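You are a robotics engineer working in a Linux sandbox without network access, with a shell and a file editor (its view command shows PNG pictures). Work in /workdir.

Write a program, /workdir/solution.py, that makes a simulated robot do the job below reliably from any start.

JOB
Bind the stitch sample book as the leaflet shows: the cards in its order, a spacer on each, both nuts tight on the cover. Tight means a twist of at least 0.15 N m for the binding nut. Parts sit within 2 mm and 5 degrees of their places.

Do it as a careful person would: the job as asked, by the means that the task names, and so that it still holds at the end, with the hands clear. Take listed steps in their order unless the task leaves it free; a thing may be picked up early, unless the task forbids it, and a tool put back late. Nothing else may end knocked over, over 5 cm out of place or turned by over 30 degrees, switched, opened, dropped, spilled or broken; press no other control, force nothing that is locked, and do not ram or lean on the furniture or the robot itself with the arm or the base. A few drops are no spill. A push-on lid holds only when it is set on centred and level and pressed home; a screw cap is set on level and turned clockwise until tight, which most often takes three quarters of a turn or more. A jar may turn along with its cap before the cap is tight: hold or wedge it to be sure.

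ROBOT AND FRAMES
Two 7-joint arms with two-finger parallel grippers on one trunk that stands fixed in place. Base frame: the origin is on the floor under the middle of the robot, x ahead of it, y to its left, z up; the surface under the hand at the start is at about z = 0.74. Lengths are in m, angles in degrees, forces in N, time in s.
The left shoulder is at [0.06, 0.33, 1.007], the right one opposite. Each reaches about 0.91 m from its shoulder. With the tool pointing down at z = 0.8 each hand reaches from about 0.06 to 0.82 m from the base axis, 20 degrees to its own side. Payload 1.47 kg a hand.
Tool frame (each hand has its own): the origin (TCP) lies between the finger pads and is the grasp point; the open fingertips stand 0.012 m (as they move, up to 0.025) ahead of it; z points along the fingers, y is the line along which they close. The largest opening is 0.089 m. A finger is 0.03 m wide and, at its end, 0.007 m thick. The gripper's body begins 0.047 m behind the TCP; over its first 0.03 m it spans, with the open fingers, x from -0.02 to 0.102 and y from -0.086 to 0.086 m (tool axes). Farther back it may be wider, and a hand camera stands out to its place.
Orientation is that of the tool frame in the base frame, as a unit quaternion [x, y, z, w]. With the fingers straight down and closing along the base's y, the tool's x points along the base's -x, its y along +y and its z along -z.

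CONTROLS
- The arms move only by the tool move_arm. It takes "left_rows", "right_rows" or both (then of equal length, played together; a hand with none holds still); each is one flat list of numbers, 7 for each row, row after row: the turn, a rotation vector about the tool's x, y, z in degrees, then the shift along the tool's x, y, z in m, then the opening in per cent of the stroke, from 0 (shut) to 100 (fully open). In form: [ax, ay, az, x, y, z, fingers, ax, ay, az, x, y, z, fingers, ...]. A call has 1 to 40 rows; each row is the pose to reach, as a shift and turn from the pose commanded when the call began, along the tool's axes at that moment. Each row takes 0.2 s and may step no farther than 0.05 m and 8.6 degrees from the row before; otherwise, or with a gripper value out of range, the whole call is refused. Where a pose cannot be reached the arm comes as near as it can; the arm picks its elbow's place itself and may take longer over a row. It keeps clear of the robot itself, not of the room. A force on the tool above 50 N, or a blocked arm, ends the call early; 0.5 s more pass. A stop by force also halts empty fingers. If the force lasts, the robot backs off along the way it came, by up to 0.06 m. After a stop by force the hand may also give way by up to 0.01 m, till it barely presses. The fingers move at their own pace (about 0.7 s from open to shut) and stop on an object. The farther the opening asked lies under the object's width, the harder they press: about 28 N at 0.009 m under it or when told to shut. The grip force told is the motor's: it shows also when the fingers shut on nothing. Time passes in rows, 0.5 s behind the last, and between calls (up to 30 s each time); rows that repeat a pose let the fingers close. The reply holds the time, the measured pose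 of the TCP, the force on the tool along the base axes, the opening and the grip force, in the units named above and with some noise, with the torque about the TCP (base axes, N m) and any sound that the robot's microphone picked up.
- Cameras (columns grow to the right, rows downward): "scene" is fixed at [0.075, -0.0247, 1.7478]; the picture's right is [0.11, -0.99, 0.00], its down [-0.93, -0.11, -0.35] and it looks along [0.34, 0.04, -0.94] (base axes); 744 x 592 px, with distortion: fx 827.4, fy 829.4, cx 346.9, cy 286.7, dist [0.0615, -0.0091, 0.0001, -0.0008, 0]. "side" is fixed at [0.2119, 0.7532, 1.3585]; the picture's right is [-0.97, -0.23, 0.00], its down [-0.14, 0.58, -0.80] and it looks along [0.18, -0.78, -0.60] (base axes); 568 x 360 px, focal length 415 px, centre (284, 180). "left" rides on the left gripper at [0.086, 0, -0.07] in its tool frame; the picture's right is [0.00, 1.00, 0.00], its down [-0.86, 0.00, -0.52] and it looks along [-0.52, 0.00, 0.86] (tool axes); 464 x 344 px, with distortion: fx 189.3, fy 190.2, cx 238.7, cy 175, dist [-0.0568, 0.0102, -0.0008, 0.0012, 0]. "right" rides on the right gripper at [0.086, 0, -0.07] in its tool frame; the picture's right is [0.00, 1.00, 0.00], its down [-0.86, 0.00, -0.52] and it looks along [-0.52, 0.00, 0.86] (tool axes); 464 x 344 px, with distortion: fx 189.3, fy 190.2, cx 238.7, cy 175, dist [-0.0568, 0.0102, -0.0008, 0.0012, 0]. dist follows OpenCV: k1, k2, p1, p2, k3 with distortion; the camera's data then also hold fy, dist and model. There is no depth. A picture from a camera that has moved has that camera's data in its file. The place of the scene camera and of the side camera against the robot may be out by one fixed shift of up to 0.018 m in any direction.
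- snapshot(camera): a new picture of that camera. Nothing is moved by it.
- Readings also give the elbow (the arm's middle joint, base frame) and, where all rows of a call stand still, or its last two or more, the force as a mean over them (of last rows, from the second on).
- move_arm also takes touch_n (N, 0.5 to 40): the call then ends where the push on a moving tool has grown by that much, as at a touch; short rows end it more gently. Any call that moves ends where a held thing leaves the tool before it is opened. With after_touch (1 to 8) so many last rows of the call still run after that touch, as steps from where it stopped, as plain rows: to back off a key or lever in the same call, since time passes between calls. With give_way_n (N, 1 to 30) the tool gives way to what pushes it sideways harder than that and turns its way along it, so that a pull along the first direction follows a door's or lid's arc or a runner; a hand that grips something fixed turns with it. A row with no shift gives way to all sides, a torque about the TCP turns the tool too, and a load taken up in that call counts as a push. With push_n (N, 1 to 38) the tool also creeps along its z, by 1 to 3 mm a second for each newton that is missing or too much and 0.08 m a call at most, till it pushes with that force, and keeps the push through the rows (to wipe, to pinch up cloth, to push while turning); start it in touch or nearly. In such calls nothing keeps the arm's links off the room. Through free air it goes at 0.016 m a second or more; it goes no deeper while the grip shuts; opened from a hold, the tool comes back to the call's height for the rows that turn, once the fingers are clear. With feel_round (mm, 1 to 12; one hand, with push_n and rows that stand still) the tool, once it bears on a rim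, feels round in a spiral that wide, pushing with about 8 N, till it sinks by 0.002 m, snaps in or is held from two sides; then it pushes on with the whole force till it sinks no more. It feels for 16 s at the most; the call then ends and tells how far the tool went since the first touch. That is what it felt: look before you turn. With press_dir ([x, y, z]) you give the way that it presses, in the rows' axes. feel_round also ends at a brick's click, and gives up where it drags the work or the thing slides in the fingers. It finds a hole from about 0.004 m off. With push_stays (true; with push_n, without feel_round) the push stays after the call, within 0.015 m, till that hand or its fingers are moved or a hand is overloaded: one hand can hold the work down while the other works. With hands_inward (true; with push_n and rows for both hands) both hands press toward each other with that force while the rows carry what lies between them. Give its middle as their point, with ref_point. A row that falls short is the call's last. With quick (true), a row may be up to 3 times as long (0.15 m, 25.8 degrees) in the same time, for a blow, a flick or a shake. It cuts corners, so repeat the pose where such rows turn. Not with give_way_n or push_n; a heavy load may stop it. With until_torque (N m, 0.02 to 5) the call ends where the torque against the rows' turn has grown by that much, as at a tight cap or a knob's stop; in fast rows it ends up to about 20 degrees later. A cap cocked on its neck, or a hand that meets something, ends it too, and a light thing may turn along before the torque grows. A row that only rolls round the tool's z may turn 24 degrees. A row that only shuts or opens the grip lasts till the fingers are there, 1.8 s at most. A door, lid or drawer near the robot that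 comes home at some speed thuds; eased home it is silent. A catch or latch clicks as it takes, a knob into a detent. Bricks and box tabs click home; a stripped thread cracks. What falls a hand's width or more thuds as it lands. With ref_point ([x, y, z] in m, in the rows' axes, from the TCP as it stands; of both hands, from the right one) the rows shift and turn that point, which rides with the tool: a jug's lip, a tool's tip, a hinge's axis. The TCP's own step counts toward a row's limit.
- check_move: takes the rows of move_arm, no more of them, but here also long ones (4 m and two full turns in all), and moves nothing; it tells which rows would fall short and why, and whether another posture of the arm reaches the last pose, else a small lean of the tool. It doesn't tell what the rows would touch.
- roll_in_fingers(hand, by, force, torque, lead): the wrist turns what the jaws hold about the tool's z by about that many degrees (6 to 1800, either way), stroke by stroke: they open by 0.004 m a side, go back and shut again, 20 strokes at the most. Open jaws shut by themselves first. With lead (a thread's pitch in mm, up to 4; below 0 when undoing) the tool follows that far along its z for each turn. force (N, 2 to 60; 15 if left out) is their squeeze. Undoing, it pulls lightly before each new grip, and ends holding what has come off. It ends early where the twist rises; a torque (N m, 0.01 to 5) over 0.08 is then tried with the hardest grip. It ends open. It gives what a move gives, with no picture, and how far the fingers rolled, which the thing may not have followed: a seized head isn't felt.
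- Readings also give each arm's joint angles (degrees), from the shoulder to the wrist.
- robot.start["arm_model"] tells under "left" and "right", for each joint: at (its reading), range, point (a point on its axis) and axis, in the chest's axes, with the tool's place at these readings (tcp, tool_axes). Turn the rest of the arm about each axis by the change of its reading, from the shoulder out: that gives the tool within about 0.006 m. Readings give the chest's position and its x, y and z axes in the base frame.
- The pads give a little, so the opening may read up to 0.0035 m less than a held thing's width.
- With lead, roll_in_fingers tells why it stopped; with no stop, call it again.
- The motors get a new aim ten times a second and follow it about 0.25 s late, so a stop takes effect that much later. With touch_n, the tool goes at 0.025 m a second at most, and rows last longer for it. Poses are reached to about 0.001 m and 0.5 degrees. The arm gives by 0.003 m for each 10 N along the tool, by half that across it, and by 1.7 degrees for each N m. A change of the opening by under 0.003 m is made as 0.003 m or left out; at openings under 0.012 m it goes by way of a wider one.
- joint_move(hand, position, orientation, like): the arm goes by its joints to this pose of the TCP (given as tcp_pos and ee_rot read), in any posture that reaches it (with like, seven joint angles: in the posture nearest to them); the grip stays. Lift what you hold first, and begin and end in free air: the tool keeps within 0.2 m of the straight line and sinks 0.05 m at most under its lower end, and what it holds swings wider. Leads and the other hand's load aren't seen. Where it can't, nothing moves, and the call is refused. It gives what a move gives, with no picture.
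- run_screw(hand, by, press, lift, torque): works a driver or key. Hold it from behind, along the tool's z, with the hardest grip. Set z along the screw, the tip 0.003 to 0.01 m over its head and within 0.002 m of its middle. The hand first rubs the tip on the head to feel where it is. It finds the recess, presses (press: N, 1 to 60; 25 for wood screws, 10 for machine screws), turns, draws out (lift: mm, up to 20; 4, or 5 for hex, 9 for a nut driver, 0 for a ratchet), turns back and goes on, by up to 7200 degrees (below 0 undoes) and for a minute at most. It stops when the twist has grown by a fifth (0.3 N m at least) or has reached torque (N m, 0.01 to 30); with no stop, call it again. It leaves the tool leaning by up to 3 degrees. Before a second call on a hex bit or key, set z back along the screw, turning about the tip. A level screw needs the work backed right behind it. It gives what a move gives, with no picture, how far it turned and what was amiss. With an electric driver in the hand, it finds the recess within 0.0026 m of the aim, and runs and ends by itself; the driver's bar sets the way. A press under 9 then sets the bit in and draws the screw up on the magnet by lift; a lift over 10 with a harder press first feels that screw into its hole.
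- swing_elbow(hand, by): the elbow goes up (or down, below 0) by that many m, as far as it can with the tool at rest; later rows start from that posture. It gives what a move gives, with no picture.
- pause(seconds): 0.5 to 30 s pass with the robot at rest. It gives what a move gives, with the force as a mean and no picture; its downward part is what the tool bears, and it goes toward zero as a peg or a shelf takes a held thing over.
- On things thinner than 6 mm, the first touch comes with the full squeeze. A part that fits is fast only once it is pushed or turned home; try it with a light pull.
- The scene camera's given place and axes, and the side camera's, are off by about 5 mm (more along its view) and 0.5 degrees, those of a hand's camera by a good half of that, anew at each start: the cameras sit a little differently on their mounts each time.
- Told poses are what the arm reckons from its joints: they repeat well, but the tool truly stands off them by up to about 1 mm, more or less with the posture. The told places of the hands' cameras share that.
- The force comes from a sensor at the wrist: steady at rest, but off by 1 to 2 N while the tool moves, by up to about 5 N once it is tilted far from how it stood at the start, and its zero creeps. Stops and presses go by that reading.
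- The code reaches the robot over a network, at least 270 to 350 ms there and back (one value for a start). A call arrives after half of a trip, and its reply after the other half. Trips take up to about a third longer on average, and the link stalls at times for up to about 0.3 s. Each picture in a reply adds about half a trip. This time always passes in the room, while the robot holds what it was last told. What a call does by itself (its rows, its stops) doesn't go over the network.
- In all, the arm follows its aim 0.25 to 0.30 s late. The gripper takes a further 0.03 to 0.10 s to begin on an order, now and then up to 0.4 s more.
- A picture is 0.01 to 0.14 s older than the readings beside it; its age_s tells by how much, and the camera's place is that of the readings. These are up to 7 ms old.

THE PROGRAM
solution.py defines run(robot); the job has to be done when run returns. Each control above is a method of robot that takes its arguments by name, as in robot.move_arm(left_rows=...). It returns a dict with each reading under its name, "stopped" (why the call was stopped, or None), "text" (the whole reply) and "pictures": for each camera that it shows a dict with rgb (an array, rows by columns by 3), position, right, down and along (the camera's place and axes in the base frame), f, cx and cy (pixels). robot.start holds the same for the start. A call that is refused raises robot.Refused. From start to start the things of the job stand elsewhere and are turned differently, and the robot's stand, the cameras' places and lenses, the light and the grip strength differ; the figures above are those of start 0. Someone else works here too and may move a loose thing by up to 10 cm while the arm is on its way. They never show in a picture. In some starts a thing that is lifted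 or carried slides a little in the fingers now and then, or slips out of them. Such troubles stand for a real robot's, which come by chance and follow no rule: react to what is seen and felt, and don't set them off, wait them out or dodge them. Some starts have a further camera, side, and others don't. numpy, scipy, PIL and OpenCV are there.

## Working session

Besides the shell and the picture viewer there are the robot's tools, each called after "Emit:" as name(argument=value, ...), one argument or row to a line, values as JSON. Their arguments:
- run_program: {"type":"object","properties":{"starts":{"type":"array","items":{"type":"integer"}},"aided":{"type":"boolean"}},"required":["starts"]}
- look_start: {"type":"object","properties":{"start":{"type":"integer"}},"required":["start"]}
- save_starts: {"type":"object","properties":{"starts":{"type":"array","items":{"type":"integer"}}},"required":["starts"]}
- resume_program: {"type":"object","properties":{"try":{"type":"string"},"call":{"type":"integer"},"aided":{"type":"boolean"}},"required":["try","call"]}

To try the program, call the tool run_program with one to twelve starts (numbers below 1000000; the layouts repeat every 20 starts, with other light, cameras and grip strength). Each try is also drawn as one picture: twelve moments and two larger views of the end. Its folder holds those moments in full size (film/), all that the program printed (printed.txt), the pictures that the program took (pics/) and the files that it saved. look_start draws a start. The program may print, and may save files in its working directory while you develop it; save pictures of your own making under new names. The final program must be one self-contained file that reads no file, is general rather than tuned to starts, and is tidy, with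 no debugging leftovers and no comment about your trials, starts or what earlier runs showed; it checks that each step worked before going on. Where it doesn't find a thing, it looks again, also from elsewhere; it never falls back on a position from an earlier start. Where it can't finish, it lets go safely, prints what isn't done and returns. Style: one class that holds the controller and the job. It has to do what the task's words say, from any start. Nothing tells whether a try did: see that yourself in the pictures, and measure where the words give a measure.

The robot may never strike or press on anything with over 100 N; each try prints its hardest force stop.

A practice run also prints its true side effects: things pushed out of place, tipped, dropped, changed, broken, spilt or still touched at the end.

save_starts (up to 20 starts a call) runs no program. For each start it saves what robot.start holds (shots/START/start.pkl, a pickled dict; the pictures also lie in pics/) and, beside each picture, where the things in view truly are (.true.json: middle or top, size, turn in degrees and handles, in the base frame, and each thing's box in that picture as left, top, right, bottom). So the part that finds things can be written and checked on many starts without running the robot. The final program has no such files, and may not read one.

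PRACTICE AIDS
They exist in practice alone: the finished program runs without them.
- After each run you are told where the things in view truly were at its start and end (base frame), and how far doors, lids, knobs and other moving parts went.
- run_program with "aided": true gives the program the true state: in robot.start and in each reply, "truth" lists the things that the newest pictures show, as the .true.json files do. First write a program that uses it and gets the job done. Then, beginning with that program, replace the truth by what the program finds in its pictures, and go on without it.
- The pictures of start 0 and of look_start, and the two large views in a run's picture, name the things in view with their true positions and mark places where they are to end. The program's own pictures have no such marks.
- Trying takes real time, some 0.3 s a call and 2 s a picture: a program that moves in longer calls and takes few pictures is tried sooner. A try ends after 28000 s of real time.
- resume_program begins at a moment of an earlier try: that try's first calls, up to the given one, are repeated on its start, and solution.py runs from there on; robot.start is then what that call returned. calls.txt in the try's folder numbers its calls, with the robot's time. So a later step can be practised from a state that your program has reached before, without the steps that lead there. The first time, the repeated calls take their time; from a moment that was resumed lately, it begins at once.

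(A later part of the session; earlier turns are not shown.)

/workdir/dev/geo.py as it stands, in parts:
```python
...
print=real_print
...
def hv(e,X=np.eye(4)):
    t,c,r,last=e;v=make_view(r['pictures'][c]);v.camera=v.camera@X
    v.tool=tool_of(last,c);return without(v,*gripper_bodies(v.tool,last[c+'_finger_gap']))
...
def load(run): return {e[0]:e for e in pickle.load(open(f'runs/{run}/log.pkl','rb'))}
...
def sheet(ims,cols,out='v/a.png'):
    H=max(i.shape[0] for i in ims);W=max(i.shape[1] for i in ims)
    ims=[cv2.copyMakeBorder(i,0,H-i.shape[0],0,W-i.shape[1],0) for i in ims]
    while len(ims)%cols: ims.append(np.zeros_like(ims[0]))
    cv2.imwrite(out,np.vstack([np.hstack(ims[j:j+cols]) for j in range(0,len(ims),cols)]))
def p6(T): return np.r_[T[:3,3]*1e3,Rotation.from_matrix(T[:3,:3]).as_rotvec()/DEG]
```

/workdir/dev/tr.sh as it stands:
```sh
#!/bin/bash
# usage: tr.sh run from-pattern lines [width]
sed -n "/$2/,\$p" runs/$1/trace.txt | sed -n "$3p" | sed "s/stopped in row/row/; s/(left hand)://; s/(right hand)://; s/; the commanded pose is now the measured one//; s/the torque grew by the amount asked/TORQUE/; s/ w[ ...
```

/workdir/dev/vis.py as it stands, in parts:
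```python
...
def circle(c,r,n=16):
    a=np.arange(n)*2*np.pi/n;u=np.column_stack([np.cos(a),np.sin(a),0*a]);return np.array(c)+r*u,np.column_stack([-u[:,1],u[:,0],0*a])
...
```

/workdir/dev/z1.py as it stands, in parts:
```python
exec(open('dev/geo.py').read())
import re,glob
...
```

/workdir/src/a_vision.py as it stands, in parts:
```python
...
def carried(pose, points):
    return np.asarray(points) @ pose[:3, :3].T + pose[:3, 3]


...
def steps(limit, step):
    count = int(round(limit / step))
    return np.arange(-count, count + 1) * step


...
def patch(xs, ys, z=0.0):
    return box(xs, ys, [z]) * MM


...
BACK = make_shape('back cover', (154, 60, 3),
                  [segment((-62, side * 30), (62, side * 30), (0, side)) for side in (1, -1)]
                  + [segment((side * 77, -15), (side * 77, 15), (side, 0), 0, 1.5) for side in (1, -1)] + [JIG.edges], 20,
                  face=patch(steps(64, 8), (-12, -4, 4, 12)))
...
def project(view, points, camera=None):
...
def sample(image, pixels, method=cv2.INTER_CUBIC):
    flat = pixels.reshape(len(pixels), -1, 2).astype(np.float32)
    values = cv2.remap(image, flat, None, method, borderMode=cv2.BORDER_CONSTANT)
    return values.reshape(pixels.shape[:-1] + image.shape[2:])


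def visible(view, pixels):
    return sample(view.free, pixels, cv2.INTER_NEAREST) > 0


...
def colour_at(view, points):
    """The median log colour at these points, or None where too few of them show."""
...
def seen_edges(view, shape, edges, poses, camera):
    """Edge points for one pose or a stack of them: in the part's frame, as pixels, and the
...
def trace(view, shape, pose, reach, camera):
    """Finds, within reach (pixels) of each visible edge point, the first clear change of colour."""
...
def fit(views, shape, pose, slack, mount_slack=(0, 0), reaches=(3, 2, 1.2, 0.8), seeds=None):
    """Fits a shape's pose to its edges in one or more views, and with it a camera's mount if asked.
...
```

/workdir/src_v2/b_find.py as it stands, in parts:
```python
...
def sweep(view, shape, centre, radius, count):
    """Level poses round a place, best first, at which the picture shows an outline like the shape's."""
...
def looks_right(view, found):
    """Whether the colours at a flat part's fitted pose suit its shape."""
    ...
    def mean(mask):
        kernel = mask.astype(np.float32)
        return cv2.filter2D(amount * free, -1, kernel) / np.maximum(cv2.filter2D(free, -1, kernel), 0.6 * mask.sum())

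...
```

```bash
cd /workdir; for s in 9 13 6 11 15 19 7 12 4; do echo == $s; grep -B2 -A3 '^on tip' runs/017_start$s/trace.txt | grep -v 'PIC\|hole\|^--' | sed "s/stopped in row/row/; s/(left hand)://; s/(right hand)://; s/ w[0-9]* / /; s/{'touch_n': \([0-9.]*\)}/t\1/; s/  */ /g; s/ y-*[0-9]* j.*\] F/ F/; s/Tz[-0-9.]* //" | cut -c1-110 | head -14; done
```

```text
== 9
 #307 t645 r n8 (0.5994 -0.088 0.8199) F(-0.5 -0.3 0) g23.6/19 t3 row 7 TOUCH 
 #308 t647 r n4 (0.595 -0.0883 0.8221) F(0.5 0.1 -0.9) g23.6/19 
on tip 0.1
 #309 t648 r n6 (0.5953 -0.0881 0.8201) F(0.1 -0.1 -0.4) g23.6/18 t3 row 4 TOUCH 
 #310 t650 r n4 (0.5955 -0.0879 0.8199) F(0 0.1 -0.4) g23.6/19 t5 row 4 TOUCH 
 #311 t652 r n4 (0.5948 -0.0882 0.8352) F(0.2 0 -0.5) g23.6/18 
 #316 t660 r n8 (0.5992 -0.0882 0.8198) F(0.3 -0.2 -0.2) g23.6/18 t3 row 6 TOUCH 
 #317 t662 r n4 (0.5947 -0.0878 0.8218) F(-0.1 -0.1 -0.5) g23.6/18 
on tip -2.186e-13
 #318 t664 r n6 (0.5952 -0.0878 0.8199) F(0.3 -0.2 -0.5) g23.6/19 t3 row 4 TOUCH 
 #319 t665 r n4 (0.5952 -0.0878 0.8199) F(0.2 0.1 0) g23.6/18 t5 row 4 TOUCH 
 #320 t667 r n4 (0.595 -0.0879 0.8355) F(-0.2 -0.1 -1.2) g23.6/19 
 #325 t676 r n8 (0.5993 -0.0862 0.8197) F(-0.3 0.1 0.2) g23.6/18 t3 row 8 TOUCH 
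 #326 t677 r n4 (0.5944 -0.0869 0.8218) F(0 0 -0.8) g23.6/18 
== 13
 #265 t555 r n8 (0.4986 0.0117 0.8219) F(0 0.6 0.2) g23.8/27 t3 row 7 TOUCH 
 #266 t556 r n4 (0.4939 0.0111 0.8238) F(0.2 0.4 -0.5) g23.8/27 
on tip 0.3009
 #267 t558 r n5 (0.4937 0.0109 0.8192) F(-0.9 -0.6 1.9) g23.8/26 t3 
 #309 t675 l n8 (0.4892 0.1093 0.8211) F(0 -0.4 0.4) g23.8/27 t3 row 7 TOUCH 
 #310 t676 l n4 (0.4928 0.11 0.823) F(-0.1 -0.6 0.4) g23.8/28 
on tip -0.1001
 #311 t678 l n5 (0.493 0.1101 0.8204) F(-0.4 -0.6 0.7) g23.8/27 t3 row 4 TOUCH 
 #312 t680 l n3 (0.4938 0.1096 0.8181) F(0.9 0.2 2.4) g23.0/27 t5 
== 6
 #308 t661 r n8 (0.5484 -0.1875 0.821) F(0 0.2 -0.2) g22.0/16 t3 row 6 TOUCH 
 #309 t662 r n4 (0.5444 -0.1877 0.8231) F(0.2 0 -0.7) g22.0/16 
on tip 0.4
 #310 t664 r n6 (0.5441 -0.1876 0.8208) F(0 0.1 -0.1) g22.0/17 t3 row 5 TOUCH 
 #311 t666 r n4 (0.5443 -0.1875 0.8208) F(0 -0.1 0.4) g22.0/16 t5 row 4 TOUCH 
 #312 t668 r n3 (0.5437 -0.1878 0.8357) F(0.1 -0.1 -0.6) g22.0/16 
 #317 t676 r n8 (0.5481 -0.1877 0.821) F(-0.2 0 0.3) g22.0/17 t3 row 6 TOUCH 
 #318 t678 r n4 (0.5442 -0.1876 0.823) F(-0.1 0.1 -0.8) g22.0/16 
on tip 0.4
 #319 t680 r n6 (0.5438 -0.1873 0.821) F(-0.1 0.1 0.2) g22.0/17 t3 row 5 TOUCH 
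 #320 t682 r n4 (0.5439 -0.1874 0.821) F(-0.2 -0.2 0.4) g22.0/16 t5 row 4 TOUCH 
 #321 t683 r n3 (0.5434 -0.1875 0.8356) F(0 -0.3 -0.8) g22.0/17 
 #326 t691 r n8 (0.5482 -0.1865 0.8209) F(0.2 0.2 -0.3) g22.0/17 t3 row 6 TOUCH 
 #327 t693 r n4 (0.5433 -0.1866 0.8233) F(0.2 0 -0.7) g22.0/16 
== 11
 #282 t584 l n8 (0.5404 -0.0921 0.8204) F(-0.3 0.6 0.3) g22.3/15 t3 row 8 TOUCH 
 #283 t585 l n4 (0.5445 -0.0915 0.8228) F(0.1 0.6 -0.1) g22.3/15 
on tip -0.1007
 #284 t587 l n6 (0.5445 -0.0915 0.8197) F(-0.5 1 0.8) g22.3/15 t3 row 6 TOUCH 
 #285 t589 l n3 (0.5445 -0.0911 0.8179) F(-0.8 1.7 2.5) g22.3/15 t5 
 #327 t697 r n8 (0.5473 0.0109 0.8218) F(0.4 0.3 0.4) g24.1/21 t3 row 6 TOUCH 
 #328 t699 r n4 (0.5432 0.0104 0.8238) F(0 0.3 -0.4) g24.1/22 
on tip 0.2
 #329 t701 r n6 (0.5434 0.0105 0.819) F(0.1 0.4 -0.2) g24.1/22 t3 row 6 TOUCH 
== 15
 #283 t609 r n8 (0.4979 -0.0892 0.8216) F(0.5 0 -0.1) g24.0/22 t3 row 6 TOUCH 
 #284 t610 r n4 (0.4937 -0.0897 0.8239) F(0.5 -0.1 -0.7) g24.0/22 
on tip 0.001586
 #285 t613 r n6 (0.4937 -0.0896 0.819) F(0.3 0.4 -0.2) g24.0/22 t3 row 6 TOUCH 
 #326 t726 r n8 (0.4977 0.01 0.8212) F(0.7 0.3 0.2) g22.4/16 t3 row 8 TOUCH 
 #327 t728 r n4 (0.493 0.0098 0.823) F(0.6 -0.2 -0.8) g22.4/16 
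on tip 0.0996
 #328 t730 r n5 (0.4931 0.0106 0.8187) F(-0.7 -0.3 1.5) g22.4/17 t3 
== 19
 #291 t609 r n8 (0.4977 -0.1892 0.8225) F(-0.3 0.3 0.9) g22.3/16 t3 row 8 TOUCH 
 #292 t611 r n4 (0.493 -0.1889 0.8241) F(0.2 0.4 -0.1) g22.3/17 
on tip 0.2997
 #293 t613 r n5 (0.4934 -0.1891 0.8195) F(0 0 0.3) g22.3/16 t3 row 5 TOUCH 
 #335 t724 r n8 (0.4977 -0.0894 0.8226) F(-0.3 0.8 0.8) g23.6/21 t3 row 7 TOUCH 
 #336 t725 r n4 (0.4937 -0.0894 0.8247) F(0.2 0.1 -0.1) g23.6/22 
on tip 0.1999
 #337 t727 r n6 (0.4941 -0.0896 0.82) F(0.2 -0.1 2) g23.6/21 t3 
== 7
 #293 t632 l n8 (0.5894 -0.0908 0.822) F(-0.2 -0.1 0.6) g23.6/27 t3 row 8 TOUCH 
 #294 t634 l n4 (0.5932 -0.09 0.8241) F(-0.4 -0.2 -0.3) g23.6/27 
on tip 0.000398
 #295 t636 l n6 (0.5939 -0.0907 0.8193) F(-0.1 -0.2 1.5) g23.6/28 t3 
 #337 t749 r n8 (0.598 0.0118 0.8237) F(0.5 0 0.7) g22.3/22 t3 row 8 TOUCH 
 #338 t751 r n4 (0.5933 0.0118 0.8256) F(0.7 0.1 -0.4) g22.3/21 
on tip 0.4
 #339 t753 r n5 (0.5931 0.0119 0.8226) F(0.6 0.3 -0.4) g22.3/22 t3 row 5 TOUCH 
 #340 t755 r n3 (0.5934 0.0123 0.8211) F(0.3 0.2 1.2) g22.3/22 t5 
== 12
 #291 t599 l n8 (0.5905 -0.0407 0.8221) F(-1 0.7 0.4) g23.2/16 t3 row 7 TOUCH 
 #292 t601 l n4 (0.5944 -0.0404 0.8244) F(-0.7 0.5 -0.4) g23.2/16 
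on tip -0.0007343
 #293 t603 l n6 (0.5942 -0.0406 0.8196) F(-1.1 0.4 0.3) g21.9/17 t3 row 6 TOUCH 
 #335 t712 r n8 (0.5979 0.0617 0.8246) F(0.3 0.7 0.5) g21.9/16 t3 row 6 TOUCH 
 #336 t714 r n4 (0.5935 0.0608 0.8262) F(0.3 0.7 -0.7) g21.9/16 
on tip 2.801
 #337 t716 r n5 (0.5932 0.0612 0.8218) F(0.3 0.7 -0.1) g21.9/16 t3 row 5 TOUCH 
== 4
 #329 t695 l n8 (0.4893 -0.1407 0.8222) F(0 0.1 0) g22.0/14 t3 row 8 TOUCH 
 #330 t696 l n4 (0.4937 -0.141 0.824) F(0.1 0.4 -1) g22.0/14 
on tip 0.09971
 #331 t698 l n5 (0.4933 -0.141 0.8194) F(0.1 0.3 -0.3) g22.0/14 t3 row 5 TOUCH 
 #373 t809 r n8 (0.4977 -0.0386 0.8199) F(0.9 0 0.6) g23.5/17 t3 row 8 TOUCH 
 #374 t810 r n4 (0.4932 -0.0382 0.8219) F(0.3 -0.2 -0.1) g23.5/16 
on tip -0.3996
 #375 t812 r n6 (0.4935 -0.0385 0.8202) F(0.7 0.2 0.6) g23.5/17 t3 row 4 TOUCH 
 #376 t814 r n4 (0.4934 -0.0384 0.8199) F(0 0.3 0.4) g23.5/17 t5 row 4 TOUCH 
 #377 t816 r n4 (0.4933 -0.0384 0.8351) F(0.4 0.1 0.1) g23.5/17 
 #382 t824 r n8 (0.4975 -0.0382 0.8194) F(0.8 0 1) g23.5/17 t3 row 8 TOUCH 
 #383 t826 r n4 (0.4932 -0.0385 0.8218) F(0.5 0 -0.1) g23.5/16 
on tip -0.8996
 #384 t828 r n6 (0.4932 -0.0389 0.818) F(0.1 -0.5 -1.9) g22.0/13 t3 row 6 TOUCH 
```

View /workdir/v/a.png

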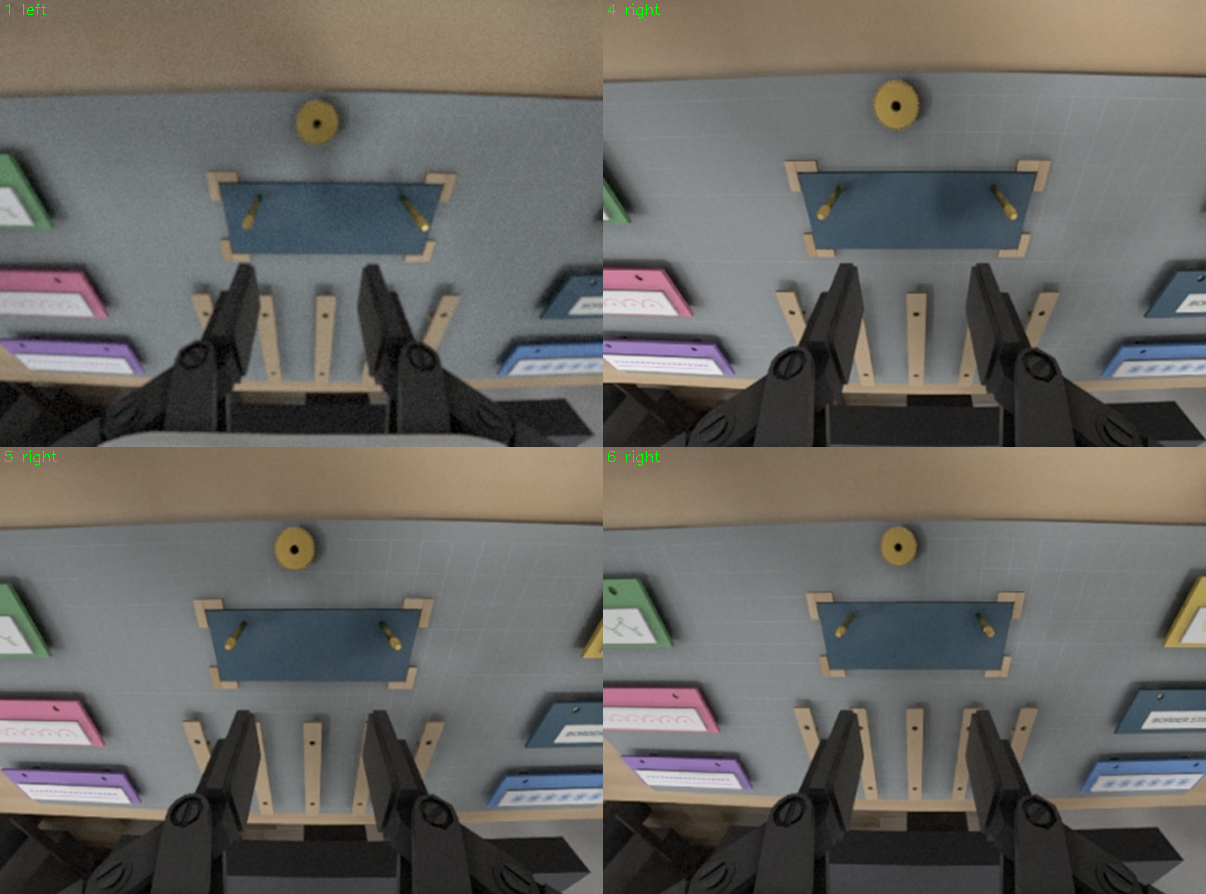

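```bash
cd /workdir; for r in runs/014_start{0,2,3,5,9,14,18} runs/017_start{9,13,6,11,15,19,7,12,4}; do echo -n "${r#runs/}: "; sed -n '/STAGE stacked/,$p' $r/trace.txt | grep '^post\|^nut height\|^aside' | sed 's/ 0.0 | .*/]/; s/^aside.*/A/; s/nut height.*/OK;/; s/post //' | head -14 | tr '\n' ' '; echo; done
for s in 9 6; do dev/tr.sh 017_start$s 'STAGE stacked' '1,200' 300 | grep -A42 -m1 '^post' | grep -v 'PIC\|hole' | sed 's/ y-*[0-9]* j.*\] F/ F/; s/Tz[-0-9.]* //' | cut -c1-110 | tail -22; done
```

```text
014_start0: A [0.3 -0.0] OK; [0.9 0.6] OK; 
014_start2: A [1.2 0.2] OK; [0.7 0.4] OK; 
014_start3: A [0.9 0.7] OK; [1.1 0.2] OK; 
014_start5: A [-0.8 -0.6] OK; [0.7 -0.7] OK; 
014_start9: [0.1 0.8] OK; 
014_start14: [-0.7 0.4] OK; [-0.9 0.7] OK; 
014_start18: [0.5 0.7] OK; A [-0.7 1.1] OK; 
017_start9: A [1.4 0.4] [1.0 0.5] [1.1 0.4] [1.2 0.4] OK; [0.8 1.1] [0.9 0.9] OK; 
017_start13: [1.2 0.5] OK; [0.3 -0.1] OK; 
017_start6: A [0.9 0.5] [0.9 0.5] [0.9 0.4] [0.7 0.6] OK; [0.9 1.0] OK; 
017_start11: [0.3 -0.6] OK; [0.5 -0.2] OK; 
017_start15: A [1.0 0.4] OK; [0.7 0.7] OK; 
017_start19: A [-0.6 0.6] OK; [0.2 0.5] OK; 
017_start7: [0.1 0.0] OK; [-0.3 0.0] OK; 
017_start12: A [0.7 -0.7] OK; [0.8 -0.2] A A A A A A A A A A 
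017_start4: A [0.3 -0.2] OK; [1.1 0.1] [0.9 0.3] A A A A A A A A A 
 #317 t662 r n4 (0.5947 -0.0878 0.8218) F(-0.1 -0.1 -0.5) g23.6/18 
on tip -2.186e-13
 #318 t664 r n6 (0.5952 -0.0878 0.8199) F(0.3 -0.2 -0.5) g23.6/19 t3 row 4 TOUCH 
 #319 t665 r n4 (0.5952 -0.0878 0.8199) F(0.2 0.1 0) g23.6/18 t5 row 4 TOUCH 
 #320 t667 r n4 (0.595 -0.0879 0.8355) F(-0.2 -0.1 -1.2) g23.6/19 
 #321 t669 r n5 (0.5923 -0.1759 0.8427) F(0.4 0.2 -0.9) g23.6/18 
nut [-0.0 0.0 0.0 | -0.00 -0.00 -0.00]
post [1.1 0.4 0.0 | 0.00 0.00 0.00]
 #323 t671 r n5 (0.5986 -0.0868 0.843) F(-0.1 -0.1 -0.8) g23.6/18 
 #324 t673 r n6 (0.5988 -0.0867 0.8249) F(-0.6 -0.4 -1) g23.6/18 
 #325 t676 r n8 (0.5993 -0.0862 0.8197) F(-0.3 0.1 0.2) g23.6/18 t3 row 8 TOUCH 
 #326 t677 r n4 (0.5944 -0.0869 0.8218) F(0 0 -0.8) g23.6/18 
on tip -0.1
 #327 t679 r n6 (0.5947 -0.0865 0.8197) F(0.2 0.1 -0.5) g23.6/19 t3 row 5 TOUCH 
 #328 t681 r n4 (0.5957 -0.0859 0.8186) F(0.4 0.3 2.9) g22.4/13 t5 
 #329 t683 r n4 (0.5947 -0.0867 0.8356) F(-0.2 0.1 -0.8) g22.4/13 
 #330 t685 r n5 (0.593 -0.1755 0.8433) F(0.1 -0.1 -0.9) g22.4/14 
nut [0.4 0.0 0.0 | -0.00 -0.00 -0.00]
post [1.2 0.4 0.0 | 0.00 0.00 0.00]
 #332 t687 r n5 (0.5984 -0.09 0.8431) F(0 0.3 -0.6) g22.4/14 
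 #333 t689 r n6 (0.5986 -0.0903 0.8248) F(0.1 0 -0.5) g22.4/14 
 #334 t692 r n8 (0.5994 -0.0891 0.8191) F(-0.8 -0.5 0) g22.4/14 t3 row 8 TOUCH 
 #318 t678 r n4 (0.5442 -0.1876 0.823) F(-0.1 0.1 -0.8) g22.0/16 
on tip 0.4
 #319 t680 r n6 (0.5438 -0.1873 0.821) F(-0.1 0.1 0.2) g22.0/17 t3 row 5 TOUCH 
 #320 t682 r n4 (0.5439 -0.1874 0.821) F(-0.2 -0.2 0.4) g22.0/16 t5 row 4 TOUCH 
 #321 t683 r n3 (0.5434 -0.1875 0.8356) F(0 -0.3 -0.8) g22.0/17 
 #322 t685 r n5 (0.5423 -0.2757 0.8433) F(0.1 -0.1 -0.6) g22.0/16 
nut [-0.0 0.0 0.0 | 0.00 0.00 0.00]
post [0.9 0.4 0.0 | 0.00 0.00 0.00]
 #324 t687 r n5 (0.5475 -0.1865 0.8428) F(-0.1 0.1 -0.8) g22.0/16 
 #325 t689 r n6 (0.5476 -0.1864 0.8256) F(0.1 0 -0.4) g22.0/17 
 #326 t691 r n8 (0.5482 -0.1865 0.8209) F(0.2 0.2 -0.3) g22.0/17 t3 row 6 TOUCH 
 #327 t693 r n4 (0.5433 -0.1866 0.8233) F(0.2 0 -0.7) g22.0/16 
on tip 0.3
 #328 t695 r n6 (0.5435 -0.1865 0.8208) F(-0.1 0 0.1) g22.0/17 t3 row 5 TOUCH 
 #329 t697 r n4 (0.5436 -0.1865 0.8208) F(-0.2 0 0.4) g22.0/16 t5 row 4 TOUCH 
 #330 t698 r n3 (0.5433 -0.1864 0.8361) F(-0.3 0 -0.8) g22.0/16 
 #331 t700 r n5 (0.5423 -0.276 0.8437) F(0 0 -0.8) g22.0/17 
nut [0.0 -0.0 0.0 | 0.00 0.00 0.00]
post [0.7 0.6 0.0 | 0.00 0.00 0.00]
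 #333 t702 r n5 (0.5472 -0.1887 0.8434) F(0 -0.1 -0.6) g22.0/17 
 #334 t704 r n6 (0.5476 -0.1889 0.8254) F(0.1 -0.1 -0.3) g22.0/16 
 #335 t706 r n8 (0.5479 -0.1887 0.821) F(0.1 0 0.1) g22.0/17 t3 row 6 TOUCH 
```

```bash
cd /workdir; cat > dev/q3.py <<'EOF'
exec(open('dev/geo.py').read())
L=load('017_start17')
for i in (1,4,5,6):
    v=hv(L[i]);c=(0.6219,0.0593,0.7486)
    for pose in sweep(v,BACK,c,0.12,5):
        f=fit([v],BACK,pose,(3,3,4,.5,.5,2))
        face=colour_at(v,carried(f.pose,BACK.face));around=colour_at(v,carried(f.pose,patch(steps(48,8),(-38,38))))
        px=project(v,carried(f.pose,BACK.face));pl=np.log(np.maximum(sample(v.rgb,px[visible(v,px)]).mean(1),1)).std()
        print(i,p6(pose)[[0,1,5]],p6(f.pose),'%.2f'%f.support,looks_right(v,f),face,around,'%.2f'%pl)
EOF
python3 dev/q3.py 2>&1 | cut -c1-200
```

```text
1 [621.9  59.3  90. ] [620.06  60.05 749.27  -0.16  -0.31  89.7 ] 0.77 True [3.78 4.09 4.28] [4.52 4.59 4.61] 0.15
1 [511.9  79.3   0. ] [510.04  80.8  744.46  -0.07  -0.34  -0.09] 0.57 False [4.55 4.59 4.61] [4.49 4.55 4.53] 0.09
1 [679.9  71.3  90. ] [677.68  70.79 738.17   0.02  -0.05  89.76] 0.49 False [4.4  4.44 4.45] [4.28 4.26 4.23] 0.21
1 [679.9   9.3  90. ] [679.02   6.08 741.08   0.01  -0.11  90.47] 0.30 True [4.48 4.54 4.55] [4.77 4.6  4.38] 0.18
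1 [577.9  83.3   3. ] [571.72  84.08 739.11  -0.08  -0.42   3.39] 0.38 False [4.51 4.56 4.57] [4.42 4.45 4.4 ] 0.26
4 [623.9  59.3  90. ] [623.39  60.39 747.42  -0.01   0.21  90.1 ] 0.50 True [3.73 4.02 4.18] [4.44 4.47 4.48] 0.19
4 [513.9  71.3 174. ] [511.41  73.29 744.51  -0.16  -0.07 173.34] 0.27 False [4.49 4.52 4.51] [4.27 4.3  4.3 ] 0.14
4 [683.9  65.3  90. ] [682.49  66.42 740.09  -0.12  -0.03  90.36] 0.33 False [4.49 4.52 4.52] [4.35 4.33 4.26] 0.20
4 [685.9 -14.7  90. ] [684.78 -17.17 743.77   0.19  -0.22  90.83] 0.30 False [4.61 4.65 4.65] [4.79 4.65 4.48] 0.10
4 [579.9  71.3   3. ] [574.95  70.31 743.25   0.03  -0.17   4.1 ] 0.26 False [4.33 4.35 4.33] [3.91 4.16 4.32] 0.25
5 [623.9  57.3  90. ] [623.94  55.06 750.63   0.49   0.62  90.07] 0.54 True [3.66 3.96 4.12] [4.37 4.41 4.42] 0.12
5 [513.9  71.3 174. ] [511.52  73.36 744.42  -0.27  -0.07 173.51] 0.27 False [4.45 4.47 4.45] [4.24 4.27 4.26] 0.13
5 [683.9  51.3  90. ] [682.48  50.03 738.05  -0.07   0.02  90.46] 0.28 False [4.44 4.47 4.46] [4.29 4.27 4.2 ] 0.32
5 [685.9 -16.7  90. ] [684.79 -17.76 743.3    0.13  -0.2   90.8 ] 0.28 False [4.57 4.61 4.61] [4.66 4.61 4.4 ] 0.09
5 [685.9 125.3  90. ] [684.53 126.61 746.92  -0.09   0.17  90.63] 0.27 False [4.45 4.48 4.48] [4.66 4.5  4.26] 0.18
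6 [623.9  57.3  90. ] [623.82  54.93 749.31   0.38   0.5   90.12] 0.35 True [3.67 3.97 4.13] [4.4  4.44 4.44] 0.12
6 [683.9  65.3  90. ] [683.44  63.11 744.5    0.01  -0.1   89.05] 0.27 False [4.45 4.48 4.47] [4.28 4.24 4.16] 0.55
6 [513.9  75.3   0. ] [515.13  78.51 749.57  -0.07   0.19  -0.5 ] 0.47 False [4.47 4.5  4.48] [4.14 4.18 4.16] 0.07
6 [685.9 -16.7  90. ] [684.87 -20.07 746.27  -0.23   0.17  90.06] 0.33 False [4.59 4.63 4.63] [4.77 4.61 4.43] 0.09
6 [513.9  41.3   0. ] [512.18  41.41 744.12   0.01  -0.06  -1.33] 0.40 False [4.29 4.31 4.3 ] [4.45 4.48 4.47] 0.23
```

```bash
cd /workdir; cat > dev/q4.py <<'EOF'
import sys,re,glob
for r in sys.argv[1:]:
    L=open(f'runs/{r}/trace.txt').read().split('STAGE stacked')
    if len(L)<2: continue
    L=L[1].split('\n');out=''
    for i,l in enumerate(L):
        if l.startswith('plan'): out+='\n   '+l[6]+' '
        elif l.startswith('nut ['): out+='n(%s,%s) '%tuple(l[5:].split()[:2])
        elif l.startswith('post ['): out+='P '
        elif l.startswith('on tip'): out+='tip%.1f '%float(l.split()[2])
        elif l.startswith('nut height'): out+='OK'
        elif l.startswith('post False'): out+='Pfalse '
        m=re.search(r"F\((.*?)\).*g([0-9.]+)/.*touch_n': [35]",l)
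        if m and out.count('P ') and (L[i-1].startswith('on tip') or "'touch_n': 5" in l or (L[i+1].startswith('   #') and 'PIC' in L[i+1] and L[i+2].startswith('hole'))): 
            out+='[z%.1f F%s] '%(float(re.search(r' (0\.8[0-9]*)\)',l)[1])*1e3-800,m[1])
    print(r,'\n'.join(x[:260] for x in out.split('\n') if 'P ' in x).replace('\n','\n'+' '*len(r)+' '))
EOF
python3 dev/q4.py 014_start{0,2,3,5,9,14,18} 017_start{9,13,6,11,15,19,7,12,4,18}
```

```text
014_start0    l n(-0.1,-0.5) n(-0.1,0.1) P [z19.7 F-1 -0.6 -0.8] n(-0.1,0.0) OK
              r n(-0.0,0.2) n(-0.0,0.0) P [z20.0 F-0.4 -0.6 0.3] n(-0.1,0.0) OK
014_start2    r n(0.4,0.4) n(-0.1,0.0) P [z18.9 F0.4 -0.3 -0.3] n(-0.0,-0.0) OK
              r n(0.3,0.3) n(0.0,0.1) P [z19.9 F0.1 -0.4 -2.7] n(-0.3,0.1) OK
014_start3    r n(0.5,-0.1) n(0.1,0.0) P [z20.3 F0.7 -0.7 0.2] n(-0.0,0.0) OK
              l n(0.1,-0.3) n(0.1,-0.1) P [z19.4 F-0.4 0.4 -0.3] n(0.0,0.0) OK
014_start5    l n(0.2,-0.3) n(0.0,0.1) P [z19.8 F-0.4 0.1 0.7] n(-0.3,-0.0) OK
              r n(-0.2,-0.1) n(-0.0,-0.0) P [z18.7 F-0.2 0.7 0.2] n(-0.0,0.0) OK
014_start9    r n(-0.8,0.1) n(-0.0,-0.0) P [z21.1 F0.1 0.2 0.1] n(-0.0,0.0) OK
014_start14    r n(0.0,0.1) n(-0.1,0.1) P [z19.7 F0.1 -0.2 0.1] n(-0.0,-0.0) OK
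               r n(-0.7,0.1) n(-0.1,0.2) P [z19.5 F0.3 -0.3 1.6] n(-0.2,-0.1) OK
014_start18    r n(-1.5,-1.3) n(0.0,-0.1) P [z19.0 F-0.1 0 0.4] n(-0.2,-0.0) OK
               l n(0.5,-0.2) n(-0.2,0.2) P [z19.7 F1.3 0.2 0] n(-0.1,-0.0) OK
017_start9    r n(-1.2,0.6) n(0.0,-0.0) P tip0.1 [z20.1 F0.1 -0.1 -0.4] [z19.9 F0 0.1 -0.4] n(-0.1,-0.0) P tip-0.0 [z19.9 F0.3 -0.2 -0.5] [z19.9 F0.2 0.1 0] n(-0.0,0.0) P tip-0.1 [z19.7 F0.2 0.1 -0.5] [z18.6 F0.4 0.3 2.9] n(0.4,0.0) P tip-0.7 [z17.2 F0 0.2 -0.1] n(-0.1,-
              r n(-1.0,0.5) n(0.0,0.0) P tip-0.1 [z20.5 F-0.1 0 -0.6] [z19.5 F-1.6 -1.1 -0.8] n(-0.3,-0.1) P tip0.1 [z17.6 F-0.9 -0.8 0.1] n(-0.7,0.1) OK
017_start13    r n(-0.8,-0.2) n(-0.0,0.0) P tip0.3 [z19.2 F-0.9 -0.6 1.9] n(0.1,-0.0) OK
               l n(-1.0,0.2) n(-0.0,0.0) P tip-0.1 [z20.4 F-0.4 -0.6 0.7] [z18.1 F0.9 0.2 2.4] n(-0.4,0.0) OK
017_start6    r n(-1.3,0.3) n(-0.0,0.0) P tip0.4 [z20.8 F0 0.1 -0.1] [z20.8 F0 -0.1 0.4] n(0.0,-0.0) P tip0.4 [z21.0 F-0.1 0.1 0.2] [z21.0 F-0.2 -0.2 0.4] n(-0.0,0.0) P tip0.3 [z20.8 F-0.1 0 0.1] [z20.8 F-0.2 0 0.4] n(0.0,-0.0) P tip0.4 [z18.1 F0.3 0 -0.1] n(0.0,0.1) OK
              r n(-0.7,0.3) n(0.0,-0.0) P tip0.4 [z19.3 F0.1 -0.2 -0.4] [z18.0 F-0.9 -0.7 1.4] n(-0.6,-0.0) OK
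017_start11    l n(-1.0,-0.6) n(-0.0,0.0) P tip-0.1 [z19.7 F-0.5 1 0.8] [z17.9 F-0.8 1.7 2.5] n(-0.5,0.0) OK
               r n(-0.6,0.5) n(-0.0,0.0) P tip0.2 [z19.0 F0.1 0.4 -0.2] n(-0.0,0.0) OK
017_start15    r n(-0.5,-0.1) n(0.0,0.1) P tip0.0 [z19.0 F0.3 0.4 -0.2] n(-0.0,-0.0) OK
               r n(0.5,-0.2) n(0.1,0.0) P tip0.1 [z18.7 F-0.7 -0.3 1.5] n(-0.1,0.1) OK
017_start19    r n(-0.3,-0.3) n(0.0,0.0) P tip0.3 [z19.5 F0 0 0.3] n(-0.1,0.0) OK
               r n(0.1,-0.3) n(-0.0,0.0) P tip0.2 [z20.0 F0.2 -0.1 2] n(-0.3,-0.1) OK
017_start7    l n(-0.7,-0.2) n(-0.1,-0.0) P tip0.0 [z19.3 F-0.1 -0.2 1.5] n(-0.0,0.0) OK
              r n(-0.9,0.2) n(0.0,-0.0) P tip0.4 [z22.6 F0.6 0.3 -0.4] [z21.1 F0.3 0.2 1.2] n(-0.0,0.0) OK
017_start12    l n(0.4,-0.2) n(-0.1,-0.0) P tip-0.0 [z19.6 F-1.1 0.4 0.3] n(-0.8,0.0) OK
               r n(-0.6,0.1) n(0.0,0.0) P tip2.8 [z21.8 F0.3 0.7 -0.1] n(2.3,-0.0) 
017_start4    l n(-0.3,0.0) n(-0.1,0.0) P tip0.1 [z19.4 F0.1 0.3 -0.3] n(0.0,-0.0) OK
              r n(-1.2,0.2) n(-0.0,-0.0) P tip-0.4 [z20.2 F0.7 0.2 0.6] [z19.9 F0 0.3 0.4] n(-0.2,-0.1) P tip-0.9 [z18.0 F0.1 -0.5 -1.9] [z17.2 F-1 0.2 0.6] n(-1.5,0.1) 
017_start18    r n(-0.9,-0.3) n(-0.0,0.0) P tip-0.1 [z21.8 F-0.7 -0.7 0.4] [z21.4 F-2.4 -1.6 4.4] n(0.9,0.0) 
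```

```bash
cd /workdir; cat > dev/q3.py <<'EOF'
exec(open('dev/geo.py').read())
L=load('017_start17');ims=[]
for i in (4,6):
    v=hv(L[i]);c=(0.6219,0.0593,0.7486)
    pose=sweep(v,BACK,c,0.12,5)[0]
    f=fit([v],BACK,pose,(3,3,4,.5,.5,2))
    sc=6
    im=cv2.resize(np.clip(255*(v.rgb/255)**.75,0,255).astype(np.uint8)[...,::-1],None,fx=sc,fy=sc,interpolation=cv2.INTER_CUBIC)
    for p in seen_edges(v,BACK,BACK.edges,f.pose,v.camera)[1]: cv2.circle(im,tuple(np.round((p+.5)*sc-.5).astype(int)),1,(0,0,255),-1)
    for p in trace(v,BACK,f.pose,1.5,v.camera).pixels: cv2.circle(im,tuple(np.round((p+.5)*sc-.5).astype(int)),1,(0,255,0),-1)
    ims.append(im[110*sc:210*sc,130*sc:355*sc])
sheet(ims,1)
EOF
python3 dev/q3.py
```

```text
(no output)
```

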